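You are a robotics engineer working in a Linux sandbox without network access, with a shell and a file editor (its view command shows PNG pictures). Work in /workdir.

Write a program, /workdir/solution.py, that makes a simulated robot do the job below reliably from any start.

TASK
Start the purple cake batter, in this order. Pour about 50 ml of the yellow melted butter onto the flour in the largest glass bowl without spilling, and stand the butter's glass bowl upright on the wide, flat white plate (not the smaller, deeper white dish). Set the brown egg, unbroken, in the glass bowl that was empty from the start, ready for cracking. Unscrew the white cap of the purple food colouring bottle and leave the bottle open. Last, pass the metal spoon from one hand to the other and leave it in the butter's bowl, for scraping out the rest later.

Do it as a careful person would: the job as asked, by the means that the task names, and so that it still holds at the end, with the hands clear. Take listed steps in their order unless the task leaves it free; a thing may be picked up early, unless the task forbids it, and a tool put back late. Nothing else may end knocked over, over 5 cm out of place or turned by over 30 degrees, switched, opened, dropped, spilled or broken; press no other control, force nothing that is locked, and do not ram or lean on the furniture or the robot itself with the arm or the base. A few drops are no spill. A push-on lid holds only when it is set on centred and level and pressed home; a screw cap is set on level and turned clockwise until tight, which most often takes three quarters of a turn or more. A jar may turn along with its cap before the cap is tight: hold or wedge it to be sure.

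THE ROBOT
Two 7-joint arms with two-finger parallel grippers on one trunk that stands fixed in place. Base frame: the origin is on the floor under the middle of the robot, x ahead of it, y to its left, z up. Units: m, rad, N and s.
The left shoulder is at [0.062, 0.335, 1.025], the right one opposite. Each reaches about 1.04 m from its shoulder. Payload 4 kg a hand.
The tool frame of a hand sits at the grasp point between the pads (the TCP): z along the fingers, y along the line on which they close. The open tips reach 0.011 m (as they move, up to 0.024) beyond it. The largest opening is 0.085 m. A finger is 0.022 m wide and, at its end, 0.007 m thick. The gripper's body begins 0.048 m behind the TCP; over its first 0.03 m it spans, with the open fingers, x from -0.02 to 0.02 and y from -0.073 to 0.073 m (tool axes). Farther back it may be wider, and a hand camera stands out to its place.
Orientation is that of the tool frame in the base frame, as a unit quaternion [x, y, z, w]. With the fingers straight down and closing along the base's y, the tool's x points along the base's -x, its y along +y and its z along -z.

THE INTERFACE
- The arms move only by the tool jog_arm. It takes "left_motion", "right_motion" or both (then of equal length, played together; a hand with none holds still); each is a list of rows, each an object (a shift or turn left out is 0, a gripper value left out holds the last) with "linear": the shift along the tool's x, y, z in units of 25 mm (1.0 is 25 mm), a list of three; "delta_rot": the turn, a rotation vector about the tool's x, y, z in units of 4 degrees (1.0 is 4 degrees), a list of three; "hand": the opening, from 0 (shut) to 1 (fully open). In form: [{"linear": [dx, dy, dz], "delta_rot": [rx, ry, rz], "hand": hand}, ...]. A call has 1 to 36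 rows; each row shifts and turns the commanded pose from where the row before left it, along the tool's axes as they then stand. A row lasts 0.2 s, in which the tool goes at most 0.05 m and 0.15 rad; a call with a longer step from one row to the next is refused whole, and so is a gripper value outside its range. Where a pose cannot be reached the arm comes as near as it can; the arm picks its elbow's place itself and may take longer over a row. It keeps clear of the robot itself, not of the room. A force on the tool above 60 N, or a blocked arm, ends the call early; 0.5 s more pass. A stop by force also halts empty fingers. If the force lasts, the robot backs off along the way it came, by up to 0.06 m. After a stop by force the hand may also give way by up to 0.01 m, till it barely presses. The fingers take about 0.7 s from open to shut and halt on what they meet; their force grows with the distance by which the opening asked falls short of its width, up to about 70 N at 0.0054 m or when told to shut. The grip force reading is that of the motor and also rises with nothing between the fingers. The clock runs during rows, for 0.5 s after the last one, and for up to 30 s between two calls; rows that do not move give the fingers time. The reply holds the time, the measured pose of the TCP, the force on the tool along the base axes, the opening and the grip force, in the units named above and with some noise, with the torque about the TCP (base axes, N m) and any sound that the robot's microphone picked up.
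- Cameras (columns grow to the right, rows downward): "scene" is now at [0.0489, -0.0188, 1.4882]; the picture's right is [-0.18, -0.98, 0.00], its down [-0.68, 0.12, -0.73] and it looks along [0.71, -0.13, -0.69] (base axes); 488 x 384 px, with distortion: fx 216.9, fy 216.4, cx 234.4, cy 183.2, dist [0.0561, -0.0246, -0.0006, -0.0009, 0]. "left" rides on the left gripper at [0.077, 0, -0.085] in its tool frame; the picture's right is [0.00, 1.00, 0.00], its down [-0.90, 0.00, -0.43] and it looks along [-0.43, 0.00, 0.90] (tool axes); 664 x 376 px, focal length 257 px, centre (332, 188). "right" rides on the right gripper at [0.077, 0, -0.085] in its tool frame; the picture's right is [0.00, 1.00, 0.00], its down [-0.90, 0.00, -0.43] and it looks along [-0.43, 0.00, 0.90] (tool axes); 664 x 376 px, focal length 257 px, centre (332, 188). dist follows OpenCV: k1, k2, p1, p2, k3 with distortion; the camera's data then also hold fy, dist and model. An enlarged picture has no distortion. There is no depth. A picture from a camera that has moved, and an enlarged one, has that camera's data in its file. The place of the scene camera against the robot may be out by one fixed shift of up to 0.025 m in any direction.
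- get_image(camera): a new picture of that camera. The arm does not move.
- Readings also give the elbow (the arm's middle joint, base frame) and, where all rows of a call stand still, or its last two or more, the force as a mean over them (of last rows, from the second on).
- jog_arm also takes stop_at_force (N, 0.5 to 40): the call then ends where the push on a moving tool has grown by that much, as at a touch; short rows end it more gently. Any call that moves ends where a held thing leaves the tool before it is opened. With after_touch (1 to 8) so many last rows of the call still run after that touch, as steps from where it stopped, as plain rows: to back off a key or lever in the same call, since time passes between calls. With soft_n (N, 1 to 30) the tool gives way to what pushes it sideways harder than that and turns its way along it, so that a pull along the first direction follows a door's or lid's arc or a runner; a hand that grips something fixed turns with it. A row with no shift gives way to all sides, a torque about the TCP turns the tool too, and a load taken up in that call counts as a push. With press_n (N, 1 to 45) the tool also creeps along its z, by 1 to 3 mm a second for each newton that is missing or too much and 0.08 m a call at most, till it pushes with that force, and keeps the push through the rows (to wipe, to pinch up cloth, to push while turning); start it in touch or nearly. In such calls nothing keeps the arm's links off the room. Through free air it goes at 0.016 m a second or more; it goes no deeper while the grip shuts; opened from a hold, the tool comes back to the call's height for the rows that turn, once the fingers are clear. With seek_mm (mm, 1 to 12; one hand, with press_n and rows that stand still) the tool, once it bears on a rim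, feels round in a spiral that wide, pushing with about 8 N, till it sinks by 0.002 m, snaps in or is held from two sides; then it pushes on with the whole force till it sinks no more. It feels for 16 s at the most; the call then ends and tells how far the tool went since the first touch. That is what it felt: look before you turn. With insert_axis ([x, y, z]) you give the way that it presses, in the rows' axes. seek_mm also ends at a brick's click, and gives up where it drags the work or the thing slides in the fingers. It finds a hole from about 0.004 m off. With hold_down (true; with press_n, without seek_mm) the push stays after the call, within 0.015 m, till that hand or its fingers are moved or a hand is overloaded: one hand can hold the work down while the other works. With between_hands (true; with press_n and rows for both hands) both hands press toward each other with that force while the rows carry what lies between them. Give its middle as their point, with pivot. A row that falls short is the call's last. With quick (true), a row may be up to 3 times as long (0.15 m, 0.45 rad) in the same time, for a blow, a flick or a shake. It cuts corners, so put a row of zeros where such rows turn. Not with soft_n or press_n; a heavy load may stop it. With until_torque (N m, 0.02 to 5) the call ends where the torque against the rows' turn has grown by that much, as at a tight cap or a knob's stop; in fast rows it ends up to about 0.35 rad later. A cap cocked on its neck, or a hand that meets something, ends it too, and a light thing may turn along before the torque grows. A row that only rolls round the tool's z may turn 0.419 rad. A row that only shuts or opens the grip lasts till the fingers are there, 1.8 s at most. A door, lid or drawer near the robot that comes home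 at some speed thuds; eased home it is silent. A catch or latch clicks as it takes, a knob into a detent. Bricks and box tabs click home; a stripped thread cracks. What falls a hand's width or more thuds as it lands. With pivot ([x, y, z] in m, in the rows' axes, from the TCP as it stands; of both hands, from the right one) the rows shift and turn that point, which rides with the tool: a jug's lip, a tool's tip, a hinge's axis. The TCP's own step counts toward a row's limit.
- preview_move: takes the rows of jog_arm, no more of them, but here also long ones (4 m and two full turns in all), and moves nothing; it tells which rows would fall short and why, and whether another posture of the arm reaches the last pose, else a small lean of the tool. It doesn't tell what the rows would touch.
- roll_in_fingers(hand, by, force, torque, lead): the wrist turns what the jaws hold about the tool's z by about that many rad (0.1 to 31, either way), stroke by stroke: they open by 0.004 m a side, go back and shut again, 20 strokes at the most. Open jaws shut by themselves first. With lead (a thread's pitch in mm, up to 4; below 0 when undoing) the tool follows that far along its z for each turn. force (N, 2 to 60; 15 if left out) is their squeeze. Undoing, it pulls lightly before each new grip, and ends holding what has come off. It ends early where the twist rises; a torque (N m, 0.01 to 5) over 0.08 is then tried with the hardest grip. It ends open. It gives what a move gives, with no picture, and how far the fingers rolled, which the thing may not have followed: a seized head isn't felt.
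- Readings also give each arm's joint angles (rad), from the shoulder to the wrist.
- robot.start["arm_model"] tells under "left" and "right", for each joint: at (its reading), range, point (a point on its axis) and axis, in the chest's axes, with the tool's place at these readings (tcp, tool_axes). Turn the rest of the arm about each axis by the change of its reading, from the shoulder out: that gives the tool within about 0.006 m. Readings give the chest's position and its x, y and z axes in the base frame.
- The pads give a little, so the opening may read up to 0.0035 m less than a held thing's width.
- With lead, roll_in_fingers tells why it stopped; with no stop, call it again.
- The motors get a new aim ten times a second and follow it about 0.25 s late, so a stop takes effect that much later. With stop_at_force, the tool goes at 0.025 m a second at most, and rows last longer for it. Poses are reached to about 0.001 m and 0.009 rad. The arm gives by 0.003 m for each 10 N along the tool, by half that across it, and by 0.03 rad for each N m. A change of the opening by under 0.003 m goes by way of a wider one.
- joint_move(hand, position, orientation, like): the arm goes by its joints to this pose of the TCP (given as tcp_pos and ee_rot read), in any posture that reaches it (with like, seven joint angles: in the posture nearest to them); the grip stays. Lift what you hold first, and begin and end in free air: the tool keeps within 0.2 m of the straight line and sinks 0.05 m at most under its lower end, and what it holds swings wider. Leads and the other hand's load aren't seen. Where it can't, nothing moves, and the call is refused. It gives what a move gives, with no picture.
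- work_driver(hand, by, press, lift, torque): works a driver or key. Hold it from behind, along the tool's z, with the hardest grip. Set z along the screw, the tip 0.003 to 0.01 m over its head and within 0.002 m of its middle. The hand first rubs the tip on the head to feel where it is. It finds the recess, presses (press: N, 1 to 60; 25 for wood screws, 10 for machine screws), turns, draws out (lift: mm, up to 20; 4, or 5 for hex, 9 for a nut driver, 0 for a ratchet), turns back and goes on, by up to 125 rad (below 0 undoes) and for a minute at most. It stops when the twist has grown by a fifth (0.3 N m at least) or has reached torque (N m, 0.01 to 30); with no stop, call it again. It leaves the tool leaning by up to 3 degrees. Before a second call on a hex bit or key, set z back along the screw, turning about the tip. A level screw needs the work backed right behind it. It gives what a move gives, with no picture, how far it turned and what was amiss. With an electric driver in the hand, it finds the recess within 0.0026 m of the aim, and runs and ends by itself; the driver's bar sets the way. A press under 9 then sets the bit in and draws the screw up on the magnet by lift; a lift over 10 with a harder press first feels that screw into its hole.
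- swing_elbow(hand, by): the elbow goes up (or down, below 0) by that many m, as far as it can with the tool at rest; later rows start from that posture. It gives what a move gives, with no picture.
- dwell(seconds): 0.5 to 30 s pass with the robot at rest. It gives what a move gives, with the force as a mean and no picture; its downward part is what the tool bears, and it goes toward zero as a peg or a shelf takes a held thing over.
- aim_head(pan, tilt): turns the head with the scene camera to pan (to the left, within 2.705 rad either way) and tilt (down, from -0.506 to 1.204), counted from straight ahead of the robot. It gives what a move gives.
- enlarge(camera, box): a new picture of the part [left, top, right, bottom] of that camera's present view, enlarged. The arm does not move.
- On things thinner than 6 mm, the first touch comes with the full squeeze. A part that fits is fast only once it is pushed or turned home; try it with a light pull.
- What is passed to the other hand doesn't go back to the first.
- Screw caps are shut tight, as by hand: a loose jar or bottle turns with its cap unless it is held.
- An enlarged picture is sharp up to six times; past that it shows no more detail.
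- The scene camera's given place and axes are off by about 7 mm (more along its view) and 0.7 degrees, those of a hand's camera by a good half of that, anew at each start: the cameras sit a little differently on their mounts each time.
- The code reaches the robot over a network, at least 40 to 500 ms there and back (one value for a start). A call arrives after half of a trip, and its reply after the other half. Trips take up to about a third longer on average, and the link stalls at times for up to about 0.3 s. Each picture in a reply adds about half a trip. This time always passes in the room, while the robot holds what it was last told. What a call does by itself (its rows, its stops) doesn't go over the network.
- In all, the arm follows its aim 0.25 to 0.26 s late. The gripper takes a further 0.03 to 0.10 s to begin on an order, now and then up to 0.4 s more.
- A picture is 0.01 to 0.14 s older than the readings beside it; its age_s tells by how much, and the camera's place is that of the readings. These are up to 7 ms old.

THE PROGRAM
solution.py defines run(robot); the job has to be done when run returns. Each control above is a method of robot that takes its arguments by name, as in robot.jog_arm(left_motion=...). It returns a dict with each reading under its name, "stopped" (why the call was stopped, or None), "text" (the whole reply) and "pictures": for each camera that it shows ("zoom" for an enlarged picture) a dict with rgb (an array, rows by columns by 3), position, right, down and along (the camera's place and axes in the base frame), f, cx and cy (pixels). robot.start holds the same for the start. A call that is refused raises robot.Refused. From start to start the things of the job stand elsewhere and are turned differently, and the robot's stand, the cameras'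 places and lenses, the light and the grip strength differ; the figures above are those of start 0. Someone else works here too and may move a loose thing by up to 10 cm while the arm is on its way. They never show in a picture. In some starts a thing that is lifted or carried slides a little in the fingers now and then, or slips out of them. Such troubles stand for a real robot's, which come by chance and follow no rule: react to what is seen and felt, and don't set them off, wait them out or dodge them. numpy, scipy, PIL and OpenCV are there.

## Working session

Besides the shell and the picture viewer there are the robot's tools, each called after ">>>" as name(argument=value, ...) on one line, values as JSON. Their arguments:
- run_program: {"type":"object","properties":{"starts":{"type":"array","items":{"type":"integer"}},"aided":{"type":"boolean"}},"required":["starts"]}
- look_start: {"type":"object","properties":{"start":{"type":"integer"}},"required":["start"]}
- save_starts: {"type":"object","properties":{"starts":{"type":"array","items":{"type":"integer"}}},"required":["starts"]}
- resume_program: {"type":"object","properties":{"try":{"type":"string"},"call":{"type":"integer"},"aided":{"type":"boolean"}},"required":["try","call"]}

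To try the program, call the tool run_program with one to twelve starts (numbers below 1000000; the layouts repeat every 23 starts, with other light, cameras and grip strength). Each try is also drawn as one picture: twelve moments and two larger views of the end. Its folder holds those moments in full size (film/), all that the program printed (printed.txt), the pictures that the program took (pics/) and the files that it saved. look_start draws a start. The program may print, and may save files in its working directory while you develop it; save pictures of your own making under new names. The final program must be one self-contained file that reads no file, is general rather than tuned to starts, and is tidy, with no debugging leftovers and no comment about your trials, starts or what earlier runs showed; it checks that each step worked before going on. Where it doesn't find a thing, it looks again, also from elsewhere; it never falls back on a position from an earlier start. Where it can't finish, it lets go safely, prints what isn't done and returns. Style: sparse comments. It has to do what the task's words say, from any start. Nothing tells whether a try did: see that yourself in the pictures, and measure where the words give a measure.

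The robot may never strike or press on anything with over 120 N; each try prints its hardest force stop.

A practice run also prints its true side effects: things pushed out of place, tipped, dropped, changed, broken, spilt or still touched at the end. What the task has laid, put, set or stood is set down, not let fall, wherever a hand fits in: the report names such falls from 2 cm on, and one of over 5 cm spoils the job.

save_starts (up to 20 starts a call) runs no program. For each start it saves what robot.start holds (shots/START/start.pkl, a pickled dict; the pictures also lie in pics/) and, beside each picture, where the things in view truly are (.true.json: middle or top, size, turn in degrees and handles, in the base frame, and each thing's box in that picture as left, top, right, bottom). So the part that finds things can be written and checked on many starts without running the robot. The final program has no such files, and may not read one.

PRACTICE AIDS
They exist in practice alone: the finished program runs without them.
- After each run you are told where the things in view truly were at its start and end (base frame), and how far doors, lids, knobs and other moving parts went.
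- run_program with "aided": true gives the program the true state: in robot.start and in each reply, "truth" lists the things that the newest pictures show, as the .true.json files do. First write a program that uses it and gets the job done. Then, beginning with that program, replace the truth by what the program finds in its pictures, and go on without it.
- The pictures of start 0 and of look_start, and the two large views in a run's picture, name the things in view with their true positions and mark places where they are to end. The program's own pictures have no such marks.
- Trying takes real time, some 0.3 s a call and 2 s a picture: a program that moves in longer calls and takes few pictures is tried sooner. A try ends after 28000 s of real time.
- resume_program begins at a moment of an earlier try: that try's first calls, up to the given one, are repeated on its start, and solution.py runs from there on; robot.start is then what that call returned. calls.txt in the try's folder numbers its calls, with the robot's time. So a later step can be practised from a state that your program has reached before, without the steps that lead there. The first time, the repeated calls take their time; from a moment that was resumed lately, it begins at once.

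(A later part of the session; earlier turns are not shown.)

```bash
cd /workdir/dev; cat src/f_job.py | head -420
```

```text
# ---------------------------------------------------------------- handling

def difference(a, b):
    return np.dot(a.gap(b), (1, 0.3))


def nearest(poses, pose):
    return min(poses, key=lambda other: difference(other, pose))


class Hands:
    """Finding, taking and setting down."""

    def __init__(self, robot):
        self.rig = Rig(robot)
        self.bench = Bench(self.rig)
        self.planner = Planner(self.rig, self.bench)

    def nearer(self, name):
        return "left" if self.bench.pose(name).p[1] > 0 else "right"

    def aim(self, hand, point, distance, roll=0.0):
        """Points the hand's camera at a point from above."""
        away = self.rig.away(hand, point)
        leans = [(abs(lean - 0.4), downward(away, lean) @ turn(roll * Z)) for lean in (0.1, 0.4, 0.6, 0.8)]
        self.planner.go(hand, [(cost, [Pose(point, R).backed(distance)]) for cost, R in leans])

    def find(self, name, *cameras):
        """Looks for a thing where it was, then with the arms out of the way, then from elsewhere."""
        bench = self.bench
        if bench.locate(name, *cameras):
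            return
        if name not in bench.held:
            for hand in HANDS:
                self.planner.park(hand)
            if bench.locate(name, "scene") or bench.note(name, bench.scan()):
                return
            if any(self.search(hand, name) for hand in HANDS if not bench.load(hand)):
                return
        raise Trouble(f"the {name} is not to be seen")

    def search(self, hand, name):
        """Looks over the hand's half of the table with its camera."""
        bench = self.bench
        for x, y in ((0.45, 0.1), (0.7, 0.1), (0.7, 0.4), (0.45, 0.45)):
            self.aim(hand, np.array([x, y * SIDE[hand], bench.table]), 0.28)
            found = bench.note(name, [bench.view(hand)])
            if found:
                break
        self.planner.park(hand)
        return found

    def survey(self):
        """Measures the cameras' offsets on the bowls' rims, then finds all things."""
        rig, bench = self.rig, self.bench

        def rims(views, slack, near=None):
            found = [(view, name, find_rim(view, name, bench.table, near and near[name], slack))
                     for view in views for name in near or RIMS]
            return [(view, name, *rim) for view, name, rim in found if rim]

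        def places(sightings):
            return {name: centre for _, name, centre, _ in sorted(sightings, key=lambda s: len(s[3]))}

        for hand in HANDS:
            self.planner.park(hand)
        rig.call("aim_head", pan=0, tilt=0.85)
        before = places(rims(bench.scan(), 0.04))
        for _ in range(3):
            if not before:
                raise Trouble("no bowl is to be seen")
            sightings = []
            for hand in HANDS:
                target = max(before.values(), key=lambda p: SIDE[hand] * p[1])
                for distance, roll in ((0.3, 0), (0.15, 1.3), (0.19, -1.3)):
                    self.aim(hand, at_height(target, bench.table + 0.06), distance, roll)
                    sightings += rims([bench.view(hand)], 0.016, before)
                self.planner.park(hand)
            views = bench.scan()
            sightings += rims(views, 0.04)
            after = places(s for s in sightings if s[0].name == "scene")
            still = {name for name in after if name in before and norm((after[name] - before[name])[:2]) < 0.012}
            before = after
            if len(still) == len(after):
                break
        bench.table, bench.mounts = calibrate([s for s in sightings if s[1] in still and norm((s[2] - after[s[1]])[:2]) < 0.08])
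        views = [View(view.picture, bench.mounts.get("scene"), view.name, view.spheres) for view in views]
        for name in ("plate", *RIMS, "egg", "bottle", "spoon"):
            if not bench.note(name, views):
                self.find(name)
        bench.map_table(views)

    def reach_for(self, hand, name, grasps, width, camera=None, hover=0.12):
        """Brings the open fingers round a thing, following it when it is moved; grasps(pose) gives (preference, tool pose)."""
        rig, bench = self.rig, self.bench
        camera = camera or hand
        blocked = []
        rig.grip(hand, width)
        for attempt in range(5):
            self.find(name, *((camera, "scene") if attempt else ("scene", camera)))
            options = [(cost + 2 * sum(norm(grasp.p - p) < 0.012 for p in blocked), [grasp.backed(hover), grasp])
                       for cost, grasp in grasps(bench.pose(name))]
            start, grasp = self.planner.go(hand, options, [name])
            for here, there in ((hover, 0.06), (0.06, 0), (0, None)):
                known = bench.pose(name)
                seen = bench.locate(name, camera)
                planned, grasp = grasp, nearest([g for _, g in grasps(bench.pose(name))], grasp)
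                shift, twist = planned.gap(grasp)
                print("TAKE", name, here, seen, round(shift, 4), round(twist, 3))  # DEBUG
                if there is None:
                    # The fingers hide too much now for more than a check.
                    if shift < (0.015 if attempt else 0.007) and twist < 0.15:
                        bench.settle(name, known)
                        return
                elif shift > 0.025 or twist > 0.3 or not (seen or bench.locate(name, "scene")):
                    break
                elif there:
                    rig.move(hand, grasp.backed(here), grasp.backed(there), speed=0.1)
                else:
                    if shift > 0.002:
                        rig.move(hand, grasp.backed(here), speed=0.05)
                    if rig.feel(hand, grasp, 4, speed=0.025):
                        blocked.append(grasp.p)
                        break
            rig.move(hand, rig.pose(hand).backed(max(0, (rig.pose(hand).p - start.p) @ start.R[:, 2])), speed=0.1)
        raise Trouble(f"the {name} could not be reached")

    def take(self, hand, name, *arguments, **options):
        self.reach_for(hand, name, *arguments, **options)
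        if name == "egg":
            self.rig.pinch(hand, EGG_LENGTH - 0.002)
        else:
            self.rig.grip(hand, 0)
        if not self.rig.gripping(hand):
            raise Trouble(f"the {hand} hand missed the {name}")

    def lift(self, hand, name, height):
        self.bench.pick_up(hand, name)
        self.rig.move(hand, self.rig.pose(hand).shifted(height * Z), speed=0.08, ease=2)
        self.check_grip(hand)

    def check_grip(self, hand):
        if not self.rig.gripping(hand):
            raise Trouble(f"the {self.bench.load(hand)} slipped out")

    def check_load(self, hand):
        """Makes sure that the hand still holds its thing, and sees how, where that matters."""
        name = self.bench.load(hand)
        self.check_grip(hand)
        self.bench.locate(name, *{"butter": (hand, hand), "spoon": ("scene", hand)}.get(name, ()))

    def bring_over(self, hand, target, options, cameras):
        """Carries the load to the best of options(), following the target when it is moved; returns that option."""
        bench = self.bench
        bench.locate(target, "scene")
        for attempt in range(4):
            before = bench.pose(target)
            chosen = self.planner.go(hand, options(), [target, "plate"])
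            self.check_load(hand)
            seen = bench.locate(target, *cameras)
            if (seen or attempt > 1) and before.gap(bench.pose(target))[0] < 0.025:
                return chosen
            if not seen:
                self.find(target)
        raise Trouble(f"the {target} does not stay in its place")

    def set_down(self, hand, target, places, rise, width):
        """Lowers the held thing by touch and lets go; places() gives (preference, its pose) on or in the target."""
        rig, bench = self.rig, self.bench
        name = bench.load(hand)

        def options():
            tools = [(cost, place @ bench.held[name][1].inverse()) for cost, place in places()]
            return [(cost, [tool.shifted(rise * Z), tool.shifted(0.012 * Z)]) for cost, tool in tools]

        for attempt in range(4):
            if target:
                self.bring_over(hand, target, options, (hand, "scene"))
            else:
                self.planner.go(hand, options())
                self.check_load(hand)
            above = nearest([poses[0] for _, poses in options()], rig.pose(hand))
            shift, twist = above.gap(rig.pose(hand))
            print("PUT", name, shift, twist)  # DEBUG
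            if shift > 0.03:
                continue
            if shift > 0.002 or twist > 0.02:
                rig.move(hand, above, speed=0.06, spin=0.3)
            down = above.shifted(-rise * Z)
            touched = (rig.feel(hand, down.shifted(0.012 * Z), 2, speed=0.025)
                       or rig.feel(hand, down.shifted(-0.03 * Z), 2, speed=0.009))
            print("TOUCH", touched, rig.pose(hand).p[2] - down.p[2], rig.state["stopped"])  # DEBUG
            self.check_grip(hand)
            missed = target and attempt < 2 and bench.has_moved(target, "scene", hand)
            if touched and not missed and rig.pose(hand).p[2] < down.p[2] + 0.025:
                self.let_go(hand, width)
                return
            rig.move(hand, above, speed=0.06)
        raise Trouble(f"the {name} could not be set down")

    def let_go(self, hand, width, back=0.08):
        rig, name = self.rig, self.bench.load(hand)
        if name:
            self.bench.put_down(name)
        rig.grip(hand, width)
        rig.glide(hand, rig.pose(hand).backed(back), speed=0.08)

    def free_spots(self, name, near, room):
        """Upright poses on bare table round a point, the nearest preferred."""
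        bench = self.bench
        others = np.vstack([bench.clutter, *bench.solids([name])])
        spots = []
        for distance in (0, 0.07, 0.1, 0.14, 0.19):
            for point in circle(at_height(near, bench.table), distance, count=12 if distance else 1):
                free = clearance(np.array([[*point + 0.01 * Z, 0]]), others)
                if free > room and distance_outside(point[None, :2], bench.edge)[0] < -room:
                    spots.append((4 * distance + shortfall(free, room + 0.06) * 4, point))
        return sorted(spots, key=lambda s: s[0])[:8]


# ---------------------------------------------------------------- the job

POUR_ML = 50
HEAD_TILT = deg(3)
THREAD_PITCH = 0.003
UPRIGHT_REACH = 0.645
SPOON_SLOPE = deg(30)


class Job(Hands):

    def __init__(self, robot):
        super().__init__(robot)
        self.butter_at_first = None
        self.bottle_home = self.taker = None

    # The butter

    def hold_bowl(self):
        """Pinches the rim on the hand's own side, with the pads flat on the wall."""
        rig, bench = self.rig, self.bench
        if "butter" in bench.held:
            return bench.held["butter"][0]
        hand = self.nearer("butter")
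        radius, height = RIMS["butter"]
        far = norm((bench.pose("mixing").p - rig.chain[hand].shoulder)[:2])
        lean = float(np.interp(far, (0.75, 0.9), (deg(15), deg(38))))

        def grasps(bowl):
            for swing, side in itertools.product(np.arange(-1.2, 1.3, 0.3), (SIDE[hand], -SIDE[hand])):
                yaw = rig.away(hand, bowl.p) + swing
                R = turn(-side * deg(14) * heading(yaw)) @ downward(yaw, lean)
                rim = bowl.p + (height + 0.002) * Z + radius * heading(yaw + side * np.pi / 2)
                yield 0.5 * abs(swing) + (side != SIDE[hand]), Pose(rim, R)

        self.take(hand, "butter", grasps, 0.035)
        self.butter_at_first = self.butter_at_first or gauge_butter(bench.shown_by["butter"], bench.pose("butter"))
        print("FIRST", self.butter_at_first)  # DEBUG
        bench.locate("butter", hand)
        self.lift(hand, "butter", 0.05)
        return hand

    def bowl_facing(self, hand, point, yaw):
        """The level pose of the held bowl with its foot at this point and the hand's camera toward yaw."""
        bowl = self.bench.held["butter"][1]
        return upright(point, point[2], yaw - bearing(bowl.R.T @ X))

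    def butter_left(self, hand):
        bench = self.bench
        for attempt in range(3):
            self.check_load(hand)
            bowl = bench.pose("butter")
            if attempt or angle_between(bowl.R[:, 2], Z) > deg(2.5):
                level = self.bowl_facing(hand, bowl.p + 0.015 * attempt * Z, bearing(self.rig.pose(hand).R[:, 0]) + 0.2 * attempt)
                self.rig.move(hand, level @ bench.held["butter"][1].inverse(), speed=0.06, spin=0.3)
                self.check_load(hand)
            self.rig.wait(1)
            bowl = bench.pose("butter")
            ml = gauge_butter(bench.view(hand, "butter", bowl.p + 0.015 * Z, 0.06), bowl)
            print("BUTTER", ml)  # DEBUG
            if ml is not None:
                return ml
        raise Trouble("the butter's level is not to be seen")

    def tip(self, hand, tilt, safe):
        """Tilts the bowl toward the hand over the flour and back; up to the safe tilt nothing runs out."""
        rig, bench = self.rig, self.bench
        radius, height = RIMS["butter"]

        def tilted(yaw, short, angle):
            mixing = bench.pose("mixing").p
            under_lip = max(0.012, height * np.cos(angle) - 0.028 * np.sin(angle))
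            lip = mixing + (RIMS["mixing"][1] + 0.02 + under_lip) * Z - short * heading(yaw)
            level = self.bowl_facing(hand, lip + radius * heading(yaw) - height * Z, yaw)
            return level.turned(-angle * heading(yaw + np.pi / 2), lip) @ bench.held["butter"][1].inverse()

        def options():
            away = rig.away(hand, bench.pose("mixing").p)
            for swing, short in itertools.product(np.arange(-0.9, 1, 0.3), (0, 0.015, 0.03)):
                cost = 0.4 * abs(swing + 0.2 * SIDE[hand]) + 25 * short
                yield cost, [tilted(away + swing, short, angle) for angle in np.linspace(safe, tilt, 6)]

        planned = self.bring_over(hand, "mixing", options, ("scene", hand))
        path = min((poses for _, poses in options()), key=lambda poses: difference(poses[-1], planned[-1]))
        try:
            rig.move(hand, *path, speed=0.05, spin=0.17)
            rig.wait(4)
        finally:
            rig.glide(hand, *path[::-1], speed=0.08, spin=0.35)
        rig.wait(0.7)

    def pour_butter(self):
        bench = self.bench
        hand = self.hold_bowl()
        rest = bench.pose("butter").p
        left = self.butter_left(hand)
        self.butter_at_first = self.butter_at_first or left
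        wanted = self.butter_at_first - POUR_ML
        tilt = tilt_that_leaves(wanted) + HEAD_TILT
        for _ in range(4):
            if left < wanted + 6:
                return
            self.tip(hand, tilt, tilt_that_leaves(left) - deg(17))
            yaw = bearing(self.rig.pose(hand).R[:, 0])
            levels = [(abs(swing) + 8 * rise, self.bowl_facing(hand, rest + rise * Z, yaw + swing))
                      for swing in (0, -0.4, 0.4) for rise in (0.02, 0.06)]
            self.planner.go(hand, [(cost, [bowl @ bench.held["butter"][1].inverse()]) for cost, bowl in levels])
            left = self.butter_left(hand)
            tilt += tilt_that_leaves(wanted) - tilt_that_leaves(left)
        if left > wanted + 8:
            raise Trouble("too little butter has run out")

    def stand_bowl(self):
        rig, bench = self.rig, self.bench
        hand = self.hold_bowl()
        yaw = bearing(rig.pose(hand).R[:, 0])

        def places():
            return [(0.4 * abs(swing), self.bowl_facing(hand, bench.pose("plate").p + PLATE_FLOOR * Z, yaw + swing))
                    for swing in np.arange(-1.5, 1.6, 0.3)]

        self.set_down(hand, "plate", places, 0.045, 0.035)
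        self.find("butter", hand, "scene")
        self.planner.park(hand)
        bench.has_moved("plate", "scene")
        if not bench.stands_in(bench.pose("butter").p, "plate", 0.035):
            raise Trouble("the butter's bowl does not stand on the plate")

    # The egg

    def egg_in_bowl(self, *cameras):
        self.find("empty", *cameras)
        self.find("egg", *cameras)
        return self.bench.stands_in(self.bench.pose("egg").p, "empty", 0.055)

    def set_egg(self):
        rig, bench = self.rig, self.bench
        hand = self.nearer("empty")

        def grasps(egg):
            away = rig.away(hand, egg.p)
            for swing, lean in itertools.product(np.arange(-1.8, 1.9, 0.45), (0.15, 0.4, 0.6)):
                R = turn(-lean * heading(away + np.pi / 2)) @ downward(away + swing)
                lengthwise = (R[:, 1] @ egg.R[:, 2]) ** 2
                yield 0.3 * abs(swing) + 3 * (lean - 0.15) + 5 * lengthwise, Pose(egg.p, R).backed(0.0085)

        def places():
            egg = bench.pose("egg")
            rise = EGG_WIDTH / 2 + abs(egg.R[2, 2]) * (EGG_LENGTH - EGG_WIDTH - 0.004) / 2
            return [(0.3 * abs(swing), Pose(bench.pose("empty").p + (BOWL_FLOOR + rise) * Z, turn(swing * Z) @ egg.R))
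                    for swing in np.arange(-2.0, 2.1, 0.4)]

        if "egg" not in bench.held:
            if self.planner.scatter and self.egg_in_bowl("scene", hand):
                return
            self.take(hand, "egg", grasps, 0.075)
            self.lift(hand, "egg", 0.04)
        self.set_down(hand, "empty", places, RIMS["empty"][1] + 0.022, rig.opening(hand) + 0.013)
        rig.grip(hand, FULL_OPENING)
        if not self.egg_in_bowl(hand, "scene"):
            raise Trouble("the egg is not in its bowl")
        self.planner.park(hand)

    # The bottle

    def hold_bottle(self, hand):
        """Grips the standing bottle from the hand's own side."""
        rig, bench = self.rig, self.bench

        def grasps(bottle):
            for swing in deg(np.arange(10, 121, 10)):
                for cost, lean, height in ((0, 78, 0.051), (0.6, 74, 0.047)):
                    R = downward(-SIDE[hand] * swing, deg(lean))
                    yield cost + 0.8 * abs(swing - deg(60)), Pose(bottle.p + height * Z, R).backed(0.01)

        self.take(hand, "bottle", grasps, 0.07, hover=0.1)
        tool = rig.pose(hand)
        bench.at["bottle"] = bench.at["bottle"].shifted(-(tool.inverse() @ bench.at["bottle"]).p[1] * tool.R[:, 1])

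    def shift_bottle(self, hand, shifts):
        tool = self.rig.pose(hand)
        self.lift(hand, "bottle", 0.005)
        options = [(cost, [tool.shifted(shift + 0.005 * Z), tool.shifted(shift)]) for cost, shift in shifts]
        self.rig.move(hand, self.planner.go(hand, options)[1], speed=0.02)
        self.check_load(hand)
        self.bench.put_down("bottle")

    def unscrew(self, hand):
        """Turns the cap stroke by stroke till a light pull takes it off."""
        rig, bench = self.rig, self.bench
        cap = bench.pose("bottle").p + CAP_FOOT * Z
        along = bearing(rig.pose(OTHER[hand]).R[:, 2])
        options = []
        for flip, swing, stroke in itertools.product((0, np.pi), (0, -0.2, 0.2), deg(np.array([100, 70]))):
            yaws = along + flip + swing + np.linspace(-stroke / 2, stroke / 2, 5)
            arc = [Pose(cap + 0.0245 * Z, downward(yaw)) for yaw in yaws]
            options.append((2 * abs(swing) - 2 * stroke, [arc[0].shifted(0.032 * Z), *arc, arc[-1].shifted(0.032 * Z)]))
        rig.grip(hand, 0.04)
```

```bash
cd /workdir/dev; sed -n 420,620p src/f_job.py
```

```text
        rig.grip(hand, 0.04)
        arc = self.planner.go(hand, options, ["bottle"])[1:-1]
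        stroke = arc[0].gap(arc[-1])[1]
        if rig.feel(hand, arc[0], 4, speed=0.025):
            raise Trouble("the fingers met the cap")
        for count in range(10):
            turns = (count + np.linspace(0, 1, len(arc))) * stroke / (2 * np.pi)
            path = [pose.shifted(min(t, 1) * THREAD_PITCH * Z) for pose, t in zip(arc, turns)]
            if count:
                rig.move(hand, *[pose.raised_to(path[0].p[2]) for pose in arc[::-1]])
            rig.grip(hand, 0)
            if not rig.gripping(hand):
                raise Trouble("the fingers missed the cap")
            rig.move(hand, *path[1:], spin=0.55)
            if turns[-1] > 0.5 and not rig.feel(hand, path[-1].shifted(0.012 * Z), 5):
                bench.capped = False
                bench.held["cap"] = (hand, arc[-1].inverse() @ upright(cap, cap[2]))
                rig.move(hand, arc[-1].shifted(0.032 * Z), speed=0.06)
                return
            rig.grip(hand, 0.038)
        raise Trouble("the cap does not come off")

    def lay_cap(self, hand):
        cap = self.bench.pose("cap")
        places = [(cost + 0.3 * abs(swing), Pose(spot, turn(swing * Z) @ cap.R))
                  for cost, spot in self.free_spots("cap", self.bottle_home, 0.05) for swing in (0, -0.9, 0.9, -1.7)]
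        self.set_down(hand, None, lambda: places, 0.04, 0.045)

    def bottle_is_open(self):
        bench = self.bench
        self.find("bottle", "scene")
        neck = bench.pose("bottle").p + CAP_FOOT * Z
        bench.capped = not whiteness(bench.view("scene", point=neck, half=0.08), neck) < 0.4
        return not bench.capped

    def open_bottle(self):
        rig, bench = self.rig, self.bench
        if "cap" in bench.held:
            self.lay_cap(bench.held["cap"][0])
        for hand in HANDS:
            self.planner.park(hand)
        if self.bottle_home is None or not self.bottle_is_open():
            self.find("bottle", "scene")
            turner = self.nearer("bottle")
            holder = OTHER[turner]
            self.hold_bottle(holder)
            bottle = bench.pose("bottle").p
            self.bottle_home = bottle if self.bottle_home is None else self.bottle_home
            beyond = norm((bottle - rig.chain[turner].shoulder)[:2]) - UPRIGHT_REACH
            if beyond > 0:
                away = rig.away(turner, bottle)
                self.shift_bottle(holder, [(abs(a), -(beyond + 0.015) / np.cos(a) * heading(away + a))
                                           for a in (0, -0.4, 0.4, -0.8, 0.8)])
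            self.unscrew(turner)
            self.lay_cap(turner)
            self.planner.park(turner)
            way_back = self.bottle_home - bench.pose("bottle").p
            if 0.025 < norm(way_back) < 0.12:
                self.shift_bottle(holder, [(0, way_back)])
            self.let_go(holder, 0.07)
            self.planner.park(holder)
            if not self.bottle_is_open():
                raise Trouble("the cap is still on the bottle")

    # The spoon

    def hold_spoon(self, hand, along):
        """Takes the lying spoon by its handle, if it can at this point along it."""
        def grasps(spoon):
            for back, flip, lean in itertools.product((0, 0.027), (0, np.pi), (0, -0.25, 0.25)):
                x, _, height = spoon_edge([along - back])[0]
                tool = Pose(spoon.apply([x, 0, height]), downward(bearing(spoon.R[:, 0]) + flip, lean))
                yield 60 * back + 0.2 * flip + 4 * abs(lean), tool.backed(0.027 + 0.011 * abs(lean) - height)

        self.take(hand, "spoon", grasps, 0.035)
        self.lift(hand, "spoon", 0.04)

    @staticmethod
    def end_grasps(spoon):
        """From behind the handle's end, with the pads on its flat faces."""
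        return [(0, spoon @ Pose(np.array([-0.075, 0, 0.0035]), axes(X + 0.11 * Z, side * Y))) for side in (1, -1)]

    def present_spoon(self, giver):
        """Holds the spoon out with its handle's end toward the other hand."""
        bench, taker = self.bench, OTHER[giver]
        self.rig.grip(taker, 0.045)
        self.check_grip(giver)
        options = []
        for x, y, rise, yaw in itertools.product((0.44, 0.52), (0.0, 0.1), (0.08, 0.13, 0.18), deg(np.array([90, 65]))):
            spoon = Pose(np.array([x, SIDE[giver] * y, bench.table + rise]), turn(SIDE[giver] * yaw * Z) @ turn(deg(25) * Y))
            reach = min(self.planner.own_cost(taker, [g.backed(0.1), g], ["spoon", giver])[0] for _, g in self.end_grasps(spoon))
            options.append((reach + 8 * rise + 2 * y + 0.5 * (np.pi / 2 - yaw), [spoon @ bench.held["spoon"][1].inverse()]))
        self.planner.go(giver, options)
        self.check_grip(giver)

    def pass_spoon(self):
        rig, bench = self.rig, self.bench
        taker = self.taker or self.nearer("butter")
        giver = OTHER[taker]
        if not self.taker:
            if "spoon" not in bench.held:
                self.hold_spoon(giver, 0.01)
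            self.present_spoon(giver)
            self.take(taker, "spoon", self.end_grasps, 0.045, camera="scene", hover=0.1)
            bench.pick_up(taker, "spoon")
            self.taker = taker
            self.let_go(giver, 0.035, back=0.06)
        self.planner.park(giver)

    def leave_spoon(self):
        rig, bench, hand = self.rig, self.bench, self.taker

        def places():
            bowl = bench.pose("butter").p
            for yaw in -SIDE[hand] * deg(np.arange(-60, 121, 15)):
                R = turn(yaw * Z) @ turn(SPOON_SLOPE * Y)
                yield 0.5 * abs(yaw + SIDE[hand] * deg(65)), Pose(bowl + 0.016 * heading(yaw) + 0.005 * Z - R @ [0.08, 0, 0.001], R)

        if "spoon" not in bench.held:
            self.hold_spoon(hand, -0.05)
        self.check_load(hand)
        self.set_down(hand, "butter", places, RIMS["butter"][1] + 0.02, 0.045)
        self.planner.park(hand)
        bowl, spoon = bench.pose("butter").p, bench.pose("spoon")
        view = bench.view("scene", point=spoon.p, half=0.14)
        frame = Pose(bowl, axes(spoon.R[:, 0], spoon.R[:, 1]))
        rests = [spoon.turned(-a * spoon.R[:, 1], bowl) for a in (0, 0.06, 0.12)]
        if not any(match_spoon(view, rest, frame, (0.015, 0.021, 0.45)) for rest in rests):
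            raise Trouble("the spoon is not in the butter's bowl")

    # The whole

    def recover(self):
        """Forgets what has slipped out, and draws empty hands back."""
        rig, bench = self.rig, self.bench
        for hand in HANDS:
            name = bench.load(hand)
            if name:
                try:
                    self.check_load(hand)
                    continue
                except Trouble:
                    bench.put_down(name)
                    bench.at[name] = upright(bench.at[name].p, bench.table)
            rig.grip(hand, min(rig.opening(hand) + 0.025, FULL_OPENING))
            if rig.pose(hand).p[2] < bench.table + 0.16:
                rig.glide(hand, rig.pose(hand).backed(0.07), speed=0.08)

    def give_up(self):
        """Sets down what the hands still hold and draws them clear."""
        bench = self.bench
        for hand in HANDS:
            name = bench.load(hand)
            try:
                if name:
                    pose = self.bowl_facing(hand, bench.pose(name).p, bearing(self.rig.pose(hand).R[:, 0])) if name == "butter" else bench.pose(name)
                    solid = pose.place(SOLIDS[name])
                    depth = pose.p[2] - np.min(solid[:, 2] - solid[:, 3])
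                    spots = self.free_spots(name, pose.p, 0.07)
                    self.set_down(hand, None, lambda: [(cost, Pose(spot + depth * Z, pose.R)) for cost, spot in spots], 0.06,
                                  self.rig.opening(hand) + 0.025)
                self.planner.park(hand)
            except Trouble as trouble:
                print(f"The {hand} hand could not be cleared: {trouble}")

    def do(self):
        steps = [("find the things", self.survey), ("pour the butter", self.pour_butter),
                 ("stand its bowl on the plate", self.stand_bowl), ("set the egg in the empty bowl", self.set_egg),
                 ("open the bottle", self.open_bottle), ("pass the spoon", self.pass_spoon),
                 ("leave the spoon in the butter's bowl", self.leave_spoon)]
        for done, (title, step) in enumerate(steps):
            for attempt in range(4):
                self.planner.scatter = 0.7 * attempt
                try:
                    step()
                    break
                except Trouble as trouble:
                    print(f"Trying to {title}: {trouble}")
                    self.recover()
            else:
                self.give_up()
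                print("Not done:", "; ".join(title for title, _ in steps[done:]))
                return
        print("All done.")


def run(robot):
    Job(robot).do()
```

```bash
cd /workdir/dev; cat src/e_bench.py
```

```text
# ---------------------------------------------------------------- keeping track of the things

class Bench:
    """Where the things are, and how to look for them."""

    def __init__(self, rig):
        self.rig = rig
        self.table = TABLE_HEIGHT
        self.mounts = {}
        self.at = {}
        self.held = {}
        self.shown_by = {}
        self.capped = True
        self.clutter = np.zeros((0, 4))
        self.edge = None
        self.overview = None

    def pose(self, name):
        if name in self.held:
            hand, grip = self.held[name]
            return self.rig.pose(hand) @ grip
        return self.at[name]

    def settle(self, name, pose):
        if name in self.held:
            hand = self.held[name][0]
            self.held[name] = (hand, self.rig.pose(hand).inverse() @ pose)
        else:
            self.at[name] = pose

    def load(self, hand):
        return next((name for name, (holder, _) in self.held.items() if holder == hand), None)

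    def pick_up(self, hand, name):
        self.held[name] = (hand, self.rig.pose(hand).inverse() @ self.pose(name))
        self.at.pop(name, None)

    def put_down(self, name):
        self.at[name] = self.pose(name)
        del self.held[name]

    def solids(self, but=()):
        return [self.pose(name).place(SOLIDS[name]) for name in {*self.at, *self.held} if name not in but]

    def arm(self, hand):
        rig = self.rig
        return np.vstack([rig.pose(hand).place(hand_spheres(rig.opening(hand))), rig.chain[hand].links(rig.joints(hand))])

    def stands_in(self, point, name, radius):
        return name in self.at and norm((point[:2] - self.at[name].p[:2])) < radius

    def floor_at(self, point):
        if self.stands_in(point, "plate", 0.06):
            return self.table + PLATE_FLOOR
        return self.table

    def view(self, camera, showing=None, point=None, half=None):
        """A new picture, with the robot and its loads masked; with a point, enlarged to that much (m) round it."""
        loads = [self.pose(name).place(SOLIDS[name]) for name in self.held if name != showing]
        hiding = np.vstack([self.arm(hand) for hand in HANDS] + loads)
        mount = self.mounts.get(camera)
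        if camera == "scene" and point is not None and self.overview is not None:
            whole = self.overview
            whole.mount = mount or whole.mount
        else:
            whole = View(self.rig.call("get_image", camera=camera)["pictures"][camera], mount, camera, hiding)
        if camera == "scene":
            self.overview = whole
        if point is None:
            return whole
        reach = np.minimum(half / whole.pixel_size(point) * whole.size / whole.size[1], whole.size / 2)
        middle = np.clip(whole.project(point), reach, whole.size - reach)
        box = np.concatenate([middle - reach, middle + reach]).round().astype(int).tolist()
        return View(self.rig.call("enlarge", camera=camera, box=box)["pictures"]["zoom"], mount, camera, hiding)

    def scan(self):
        """The whole worktop, enlarged in three parts."""
        return [self.view("scene", point=np.array([0.55, y, self.table + 0.02]), half=0.27) for y in (0.33, 0, -0.33)]

    def sight(self, name, view, near):
        """(score, pose) of a thing in one picture."""
        if name in self.held:
            if name == "spoon":
                return match_spoon(view, self.pose(name), self.rig.pose(self.held[name][0]), (0.024, 0.024, 0.6))
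            return match_bowl(view, self.pose(name))
        if name in RIMS:
            return find_bowl(view, name, self.floor_at, near)
        if name == "egg":
            return find_egg(view, self.floor_at, near)
        if name == "bottle":
            return find_bottle(view, self.table, near, self.capped)
        return {"plate": find_plate, "spoon": find_spoon}[name](view, self.table, near)

    def note(self, name, views, near=None):
        """Takes a thing's pose from the picture that shows it best; tells whether any did."""
        sights = [(self.sight(name, view, near), view) for view in views]
        found = best_of([(*sight, view) for sight, view in sights if sight], 0)
        if not found:
            return False
        _, pose, self.shown_by[name] = found
        self.settle(name, pose)
        return True

    def locate(self, name, *cameras):
        """Looks for a thing round its last known place, with one camera after the other."""
        if name not in self.at and name not in self.held:
            return False
        near = self.pose(name).p
        half = 0.13 if name in self.held else 0.2
        return any(self.note(name, [self.view(camera, name, near if camera == "scene" else None, half)], near)
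                   for camera in cameras)

    def has_moved(self, name, *cameras):
        """Whether a partly hidden thing is clearly seen elsewhere; if not, its known pose stays."""
        known = self.pose(name)
        if self.locate(name, *cameras) and known.gap(self.pose(name))[0] > 0.015:
            return True
        self.settle(name, known)
        return False

    def map_table(self, views):
        """The table's outline, and the other things on it as low obstacles."""
        cell = 8
        bare = seen = 0
        for view in views:
            known = View(view.picture, view.mount, view.name, np.vstack([view.spheres, *self.solids()]) + [0, 0, 0, 0.006])
            plan = Plan(known, self.table + 0.01, WORKTOP[0], (0.48, 0.8))
            wood = (plan.read(view.plain) < 0.55) & (np.abs(plan.read(view.red)) < 0.08)
            bare, seen = np.maximum(bare, wood * plan.seen), np.maximum(seen, plan.seen)
        bare, seen = (ndimage.uniform_filter(share.astype(float), cell)[::cell, ::cell] for share in (bare, seen))
        points = plan.points[::cell, ::cell]
        self.edge = hull(points[ndimage.binary_opening(bare > 0.9, iterations=2)][:, :2])
        taken = points[seen - bare > 0.3]
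        taken = taken[distance_outside(taken[:, :2], self.edge) < -0.01]
        self.clutter = np.column_stack([taken + 0.022 * Z, np.full(len(taken), 0.012)])


# ---------------------------------------------------------------- finding a way

def shortfall(room, wanted):
    return max(0.0, 1 - room / wanted) ** 2


class Planner:
    """Chooses among poses and ways by the room that they leave, to the things and in the joints."""
    SWING_COST = 2.5

    def __init__(self, rig, bench):
        self.rig, self.bench = rig, bench
        self.chance = np.random.default_rng(0)
        self.scatter = 0.0

    def rate(self, hand, q, poses, but=()):
        """How awkward a path is (inf where it cannot be done), and the joint angles at its end."""
        bench, chain = self.bench, self.rig.chain[hand]
        path = poses[:1] + (sample_path(poses, 0.015, 0.1) if len(poses) > 1 else [])
        track = chain.track(q, path[:-1:2] + path[-1:])
        margin = min(map(chain.margin, track)) if track else 0
        if margin < 0.03:
            return np.inf, q
        tool, load = hand_spheres(self.rig.opening(hand)), bench.load(hand)
        hands = np.vstack([pose.place(tool) for pose in path])
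        carried = [(pose @ bench.held[load][1]).place(SOLIDS[load]) for pose in path if load]
        moving = np.vstack([hands, *carried, *map(chain.links, track[::3])])
        low = moving[moving[:, 2] - moving[:, 3] < bench.table + 0.14]
        gaps = [clearance(low, solid) for solid in bench.solids([*but, load])]
        to_robot = clearance(hands, TRUNK)
        if OTHER[hand] not in but:
            to_robot = min(to_robot, clearance(moving, bench.arm(OTHER[hand])))
        if min(gaps, default=1) < 0.001 or to_robot < 0.001 or np.min(hands[:, 2] - hands[:, 3]) < bench.table - 0.004:
            return np.inf, q
        cost = 6 * sum(shortfall(gap, 0.025) for gap in gaps) + 3 * shortfall(to_robot, 0.035)
        cost += min(shortfall(clearance(low, bench.clutter), 0.02), 2.5)
        cost += 5 * shortfall(margin, 0.4) + 0.7 * shortfall(min(abs(q[5]) for q in track), 0.35)
        return cost, track[-1]

    def own_cost(self, hand, poses, but=()):
        """The cost of a path from the posture that suits it best, and that posture."""
        rated = [(self.rate(hand, q, poses, but)[0], q) for q in self.rig.chain[hand].postures(poses[0])]
        return min(rated, key=lambda r: r[0], default=(np.inf, None))

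    def routes(self, hand, goal):
        start = self.rig.pose(hand)
        yield (0.5 if start.p[2] < min(goal.p[2], self.bench.table + 0.16) - 0.01 else 0.0), [goal]
        for extra, rise, round_about in ((0.05, 0, False), (0.15, 0.035, False), (0.3, 0.08, False), (0.4, 0.03, True),
                                         (0.5, 0.14, False), (0.7, 0.12, True)):
            height = max(start.p[2], goal.p[2]) + rise
            up, over = self.aloft(hand, start, height), self.aloft(hand, goal, height)
            middle = (up.p + over.p) / 2
            if not round_about:
                yield extra, [up, over, goal]
            elif self.bench.load(hand) != "butter":
                yield extra, [up, Pose(middle, downward(self.rig.away(hand, middle), 0.2)), over, goal]

    def aloft(self, hand, pose, height):
        """The pose raised to at least that height, and drawn in if the arm needs it."""
        chain = self.rig.chain[hand]
        reach = max(0.7, norm(chain.span(pose)))
        pose = pose.raised_to(max(pose.p[2], height))
        for _ in range(20):
            if norm(chain.span(pose)) > reach:
                pose = pose.shifted(-0.01 * heading(bearing(chain.span(pose))))
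        return pose

    def choose(self, hand, options, but=()):
        """Of (preference, poses) options the best one: its poses, and a route to them or a posture to swing into."""
        rig = self.rig
        best, least = None, np.inf
        options = [(preference + self.scatter * self.chance.random(), poses) for preference, poses in options]
        rated = []
        for preference, poses in sorted(options, key=lambda o: o[0]):
            if len(rated) > 3 and preference > sorted(r[0] for r in rated)[3]:
                break
            own, posture = self.own_cost(hand, poses, but)
            rated.append((preference + own, preference, poses, posture))
        for bound, preference, poses, posture in sorted(rated, key=lambda r: r[0]):
            if bound + 0.3 >= least:
                break
            if not self.bench.load(hand) and bound + self.SWING_COST < least:
                best, least = (poses, None, posture), bound + self.SWING_COST
            for extra, route in self.routes(hand, poses[0]):
                if bound + extra >= least:
                    continue
                way, q = self.rate(hand, rig.joints(hand), [rig.pose(hand), *route])
                total = preference + extra + way + (self.rate(hand, q, poses, but)[0] if way < least else 0)
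                if total < least:
                    best, least = (poses, route, None), total
        print("PLAN", hand, len(options), len(rated), round(least, 2), best and ("swing" if best[1] is None else len(best[1])))  # DEBUG
        if best is None:
            raise Trouble(f"the {hand} hand finds no way")
        return best

    def go(self, hand, options, but=()):
        """Brings the hand to the first pose of the best option; returns that option's poses."""
        rig = self.rig
        poses, route, posture = self.choose(hand, options, but)
        if route is None:
            height = self.bench.table + 0.25
            for _ in range(3):
                if rig.pose(hand).p[2] < height - 0.03 and rig.glide(hand, self.aloft(hand, rig.pose(hand), height)):
                    raise Trouble(f"the {hand} hand was stopped on its way up")
            rig.swing(hand, self.aloft(hand, poses[0], height), posture)
            route = poses[:1]
        pace = {None: {}, "butter": dict(speed=0.11, spin=0.4, ease=3)}.get(self.bench.load(hand), dict(speed=0.14, ease=2))
        rig.move(hand, *route, **pace)
        return poses

    def park(self, hand):
        """Takes the hand out of the scene camera's view of the things; a load keeps its tilt."""
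        side, tool, table = SIDE[hand], self.rig.pose(hand), self.bench.table
        if self.bench.load(hand):
            rests = [(abs(swing), Pose(np.array([0.42, 0.55 * side, table + 0.2]), turn(swing * Z) @ tool.R))
                     for swing in (0, -0.6, 0.6, -1.2, 1.2)]
        else:
            rests = [(0, Pose(np.array([0.3, 0.55 * side, table + 0.35]), downward(0.3 * side, 0.3)))]
        shift, twist = tool.gap(rests[0][1])
        if shift > 0.02 or twist > 0.1:
            self.go(hand, [(cost, [rest]) for cost, rest in rests])
```

```bash
cd /workdir/dev; cat src/c_view.py
```

```text
# ---------------------------------------------------------------- pictures

class View:
    """A picture with its camera; mount is the camera's measured offset from its given place."""

    def __init__(self, picture, mount=None, name=None, spheres=()):
        self.picture, self.name = picture, name
        self.rgb = np.asarray(picture["rgb"], np.float32)
        self.given = Pose(np.array(picture["position"]), axes(picture["along"], np.array(picture["right"])))
        self.mount = mount or Pose(np.zeros(3), np.eye(3))
        self.focal = np.array([picture["f"], picture.get("fy", picture["f"])])
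        self.centre = np.array([picture["cx"], picture["cy"]]) - 0.5
        self.dist = np.array(picture.get("dist", np.zeros(5)))
        self.size = np.array(self.rgb.shape[1::-1])
        self.spheres = spheres

    @property
    def camera(self):
        return self.given @ self.mount

    def project(self, points):
        local = self.camera.inverse().apply(points)
        depth = np.maximum(local[..., 2], 1e-3)
        x, y = np.clip(local[..., 0] / depth, -3, 3), np.clip(local[..., 1] / depth, -3, 3)
        k1, k2, p1, p2, k3 = self.dist
        rr = np.minimum(x * x + y * y, 3.0)
        gain = 1 + rr * (k1 + rr * (k2 + rr * k3))
        bent = [x * gain + 2 * p1 * x * y + p2 * (rr + 2 * x * x), y * gain + p1 * (rr + 2 * y * y) + 2 * p2 * x * y]
        return np.stack(bent, -1) * self.focal + self.centre

    def rays(self, pixels):
        flat = (np.reshape(pixels, (-1, 2)) - self.centre) / self.focal
        if self.dist.any():
            flat = cv2.undistortPoints(flat[:, None], np.eye(3), self.dist).reshape(-1, 2)
        rays = np.column_stack([flat, np.ones(len(flat))]) @ self.camera.R.T
        return rays / np.linalg.norm(rays, axis=1, keepdims=True)

    def on_plane(self, pixels, point, normal=Z):
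        rays, eye = self.rays(pixels), self.camera.p
        return eye + rays * (((point - eye) @ normal) / (rays @ normal))[:, None]

    def pixel_size(self, point):
        return max(float((point - self.camera.p) @ self.camera.R[:, 2]), 0.02) / self.focal[0]

    @staticmethod
    def read(image, pixels):
        grid = np.asarray(pixels, np.float32)
        grid = grid.reshape(-1, *grid.shape[-2:])
        values = cv2.remap(image, grid[..., 0], grid[..., 1], cv2.INTER_LINEAR, borderMode=cv2.BORDER_REPLICATE)
        return values.reshape(pixels.shape[:-1] + image.shape[2:])

    @cached_property
    def unhidden(self):
        """1 where the robot itself is not in the way."""
        mask = np.ones(self.rgb.shape[:2], np.float32)
        for *centre, radius in self.spheres:
            ray = np.array(centre) - self.camera.p
            if ray @ self.camera.R[:, 2] > 1.3 * radius and norm(ray) > 0.045:
                outline = self.project(circle(np.array(centre), radius, ray, 16))
                cv2.fillConvexPoly(mask, outline.round().astype(np.int32), 0)
        mask[[0, -1]] = mask[:, [0, -1]] = 0
        return mask

    def shows(self, pixels):
        return self.read(self.unhidden, pixels) > 0.99

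    @cached_property
    def smooth(self):
        return np.moveaxis(cv2.GaussianBlur(self.rgb, (0, 0), 0.7), 2, 0)

    @cached_property
    def table_colour(self):
        r, g, b = self.smooth
        table = (r > g) & (g - b > 0.22 * r) & (r - g < 1.2 * (g - b)) & (r > 50)
        return np.median(self.smooth[:, table], 1) if table.sum() > 200 else np.array([220.0, 170, 70])

    @cached_property
    def plain(self):
        """0 on the yellow table, 1 on white, metal and purple."""
        (r, g, b), (tr, tg, tb) = self.smooth, self.table_colour
        return 1 - np.clip((g - b) / (self.smooth.max(0) + 8) / ((tg - tb) / (tr + 8)), 0, 1.2)

    @cached_property
    def red(self):
        """0 on the table and on grey, above it on the egg, below it on butter."""
        (r, g, b), (tr, tg, tb) = self.smooth, self.table_colour
        return ((r - g) - (tr - tg) / (tg - tb) * (g - b)) / (self.smooth.max(0) + 20)

    @cached_property
    def purple(self):
        r, g, b = self.smooth
        return (b > 1.3 * g + 10) & (r > 1.15 * g + 4) & (r < 1.35 * b)


def circle(centre, radius, normal=Z, count=120):
    frame = axes(normal, X if abs(unit(normal)[0]) < 0.9 else Y)
    angles = np.arange(count) * 2 * np.pi / count
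    return centre + radius * (np.outer(np.cos(angles), frame[:, 0]) + np.outer(np.sin(angles), frame[:, 1]))


def lathe(profile, count=40):
    """Points of a solid of revolution from (height, radius) pairs."""
    return np.vstack([circle(height * Z, radius, count=count) for height, radius in profile])


def hull(pixels):
    return pixels[cv2.convexHull(pixels.astype(np.float32), returnPoints=False)[:, 0]]


def area(polygon):
    following = np.roll(polygon, -1, 0)
    return 0.5 * np.sum(polygon[:, 0] * following[:, 1] - polygon[:, 1] * following[:, 0])


def spaced(polygon, count):
    closed = np.vstack([polygon, polygon[:1]])
    marks = np.concatenate([[0], np.cumsum(np.linalg.norm(np.diff(closed, axis=0), axis=1))])
    at = np.arange(count) / count * marks[-1]
    return np.column_stack([np.interp(at, marks, closed[:, 0]), np.interp(at, marks, closed[:, 1])])


def outward(outline):
    along = np.roll(outline, -1, 0) - np.roll(outline, 1, 0)
    normals = np.column_stack([along[:, 1], -along[:, 0]]) * np.sign(area(outline))
    return normals / (np.linalg.norm(normals, axis=1, keepdims=True) + 1e-9)


def distance_outside(pixels, polygon):
    """Signed distance of pixels from a polygon."""
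    sides = np.roll(polygon, -1, 0) - polygon
    offsets = pixels[:, None] - polygon
    share = np.clip(np.sum(offsets * sides, 2) / (np.sum(sides * sides, 1) + 1e-12), 0, 1)
    distances = np.linalg.norm(offsets - share[..., None] * sides, axis=2)
    rows, nearest = np.arange(len(pixels)), distances.argmin(1)
    side = offsets[rows, nearest, 0] * sides[nearest, 1] - offsets[rows, nearest, 1] * sides[nearest, 0]
    return distances[rows, nearest] * np.sign(side * area(polygon))


def peaks(response, offsets):
    """Place and height of each row's highest value, between samples."""
    rows = np.arange(len(response))
    k = np.clip(np.argmax(response, 1), 1, response.shape[1] - 2)
    a, b, c = response[rows, k - 1], response[rows, k], response[rows, k + 1]
    shift = np.clip(0.5 * (a - c) / np.minimum(a - 2 * b + c, -1e-9), -1, 1)
    return offsets[k] + shift * (offsets[1] - offsets[0]), np.where((b >= a) & (b >= c), b, 0)


def profiles(view, image, outline, reach, width):
    """The image across an outline, in steps of a third of the width (pixels)."""
    normals = outward(outline)
    offsets = np.arange(-reach - 4 * width, reach + 4 * width, width / 3)
    across = view.read(image, outline[:, None] + offsets[:, None] * normals[:, None])
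    return ndimage.gaussian_filter1d(across, 2.2, axis=1), offsets, normals


def rim_points(view, centre, radius, normal, reach):
    """Pixels on the dark line of a glass rim, within reach (m) of the given circle."""
    scale = view.pixel_size(centre)
    outline = view.project(circle(centre, radius, normal))
    across, offsets, normals = profiles(view, view.rgb[..., 0], outline, reach / scale, max(0.0013 / scale, 0.9))
    before, after = np.roll(across, 8, 1), np.roll(across, -8, 1)
    sides = np.minimum(before, after)
    depth = np.where(sides > across, (0.5 * (before + after) - across) / (sides + 25), 0)
    found, strength = peaks(depth[:, 10:-10], offsets[10:-10])
    pixels = outline + found[:, None] * normals
    return pixels[(strength > 0.05) & view.shows(pixels)]


def circle_misses(view, pixels, centre, radius, normal=Z):
    """How far, in m, the rays through these pixels pass by a circle."""
    normal = unit(normal)
    spokes = view.on_plane(pixels, centre, normal) - centre
    lengths = np.linalg.norm(spokes, axis=1)
    across = np.cross(view.rays(pixels), np.cross(normal, spokes))
    across /= np.linalg.norm(across, axis=1, keepdims=True)
    return (lengths - radius) * np.abs(np.sum(across * spokes, 1)) / lengths


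def fit_rim(view, rim, x, reaches):
    """Fits rim(x) -> (centre, radius, normal) to a dark rim; returns x and the pixels that agree."""
    x = np.array(x, float)
    tolerance = max(0.0009, 0.7 * view.pixel_size(rim(x)[0]))
    for reach in reaches:
        pixels = rim_points(view, *rim(x), reach)
        if len(pixels) < 20:
            return x, pixels[:0]
        fit = least_squares(lambda v: circle_misses(view, pixels, *rim(v)), x, loss="cauchy",
                            f_scale=max(reach / 8, tolerance / 2), max_nfev=30)
        x = fit.x
    return x, pixels[np.abs(fit.fun) < tolerance]


def edge_points(view, image, floor, outline, reach, width, wanted=True):
    """Pixels within reach of an outline where the image falls off outward."""
    across, offsets, normals = profiles(view, image, outline, reach, width)
    fall = np.roll(across, 4, 1) - np.roll(across, -4, 1)
    shift, strength = peaks(fall[:, 10:-10], offsets[10:-10])
    return (outline + shift[:, None] * normals)[wanted & view.shows(outline) & (strength > floor)]


def fit_outline(view, image, floor, outlines, x, place, reaches):
    """Fits outlines(x) -> polygons to where the image falls off; returns x and the share that agrees."""
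    x, scale = np.array(x, float), view.pixel_size(place)
    tolerance = max(0.001, 0.8 * scale)
    for reach in reaches:
        polygons, edges, sought = outlines(x), [], 0
        for polygon in polygons:
            outline = spaced(polygon, 100 // len(polygons))
            free = np.min([distance_outside(outline, other) for other in polygons], 0) > -1.5
            edges.append(edge_points(view, image, floor, outline, reach / scale, max(0.0006 / scale, 1), free))
            sought += np.sum(free & view.shows(outline))
        pixels = np.vstack(edges)
        if len(pixels) < 15:
            return x, 0.0
        fit = least_squares(lambda v: np.min([distance_outside(pixels, polygon) for polygon in outlines(v)], 0) * scale,
                            x, loss="cauchy", f_scale=max(reach / 5, tolerance / 2), x_scale="jac", max_nfev=15)
        x = fit.x
    return x, np.sum(np.abs(fit.fun) < tolerance) / max(sought, 50)


class Plan:
    """A view laid flat on a level plane."""
    CELL = 0.002

    def __init__(self, view, height, near, span):
        xs, ys = (np.arange(c - s, c + s, self.CELL) for c, s in zip(near, np.broadcast_to(span, 2)))
        self.points = np.stack([*np.meshgrid(xs, ys, indexing="ij"), np.full((len(xs), len(ys)), height)], -1)
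        self.view, self.pixels = view, view.project(self.points)
        self.seen = view.shows(self.pixels).astype(np.float32)

    def read(self, image):
        return self.view.read(image, self.pixels)

    def mean(self, flat, inner, outer, least=0.55):
        """The mean over a ring about each point; nan where too little of the ring is seen."""
        size = int(outer / self.CELL) + 1
        radii = np.hypot(*np.mgrid[-size:size + 1, -size:size + 1]) * self.CELL
        ring = ((radii >= inner) & (radii <= outer)).astype(np.float32)
        total, weight = (cv2.filter2D(a, -1, ring / ring.sum(), borderType=cv2.BORDER_CONSTANT)
                         for a in (flat * self.seen, self.seen))
        return np.where(weight > least, total / np.maximum(weight, least), np.nan)

    def best(self, score, count, floor):
        score = np.nan_to_num(score, nan=-9)
        rows, columns = np.nonzero((score == ndimage.maximum_filter(score, 15)) & (score > floor))
        order = np.argsort(-score[rows, columns])[:count]
        return self.points[rows[order], columns[order]]
```

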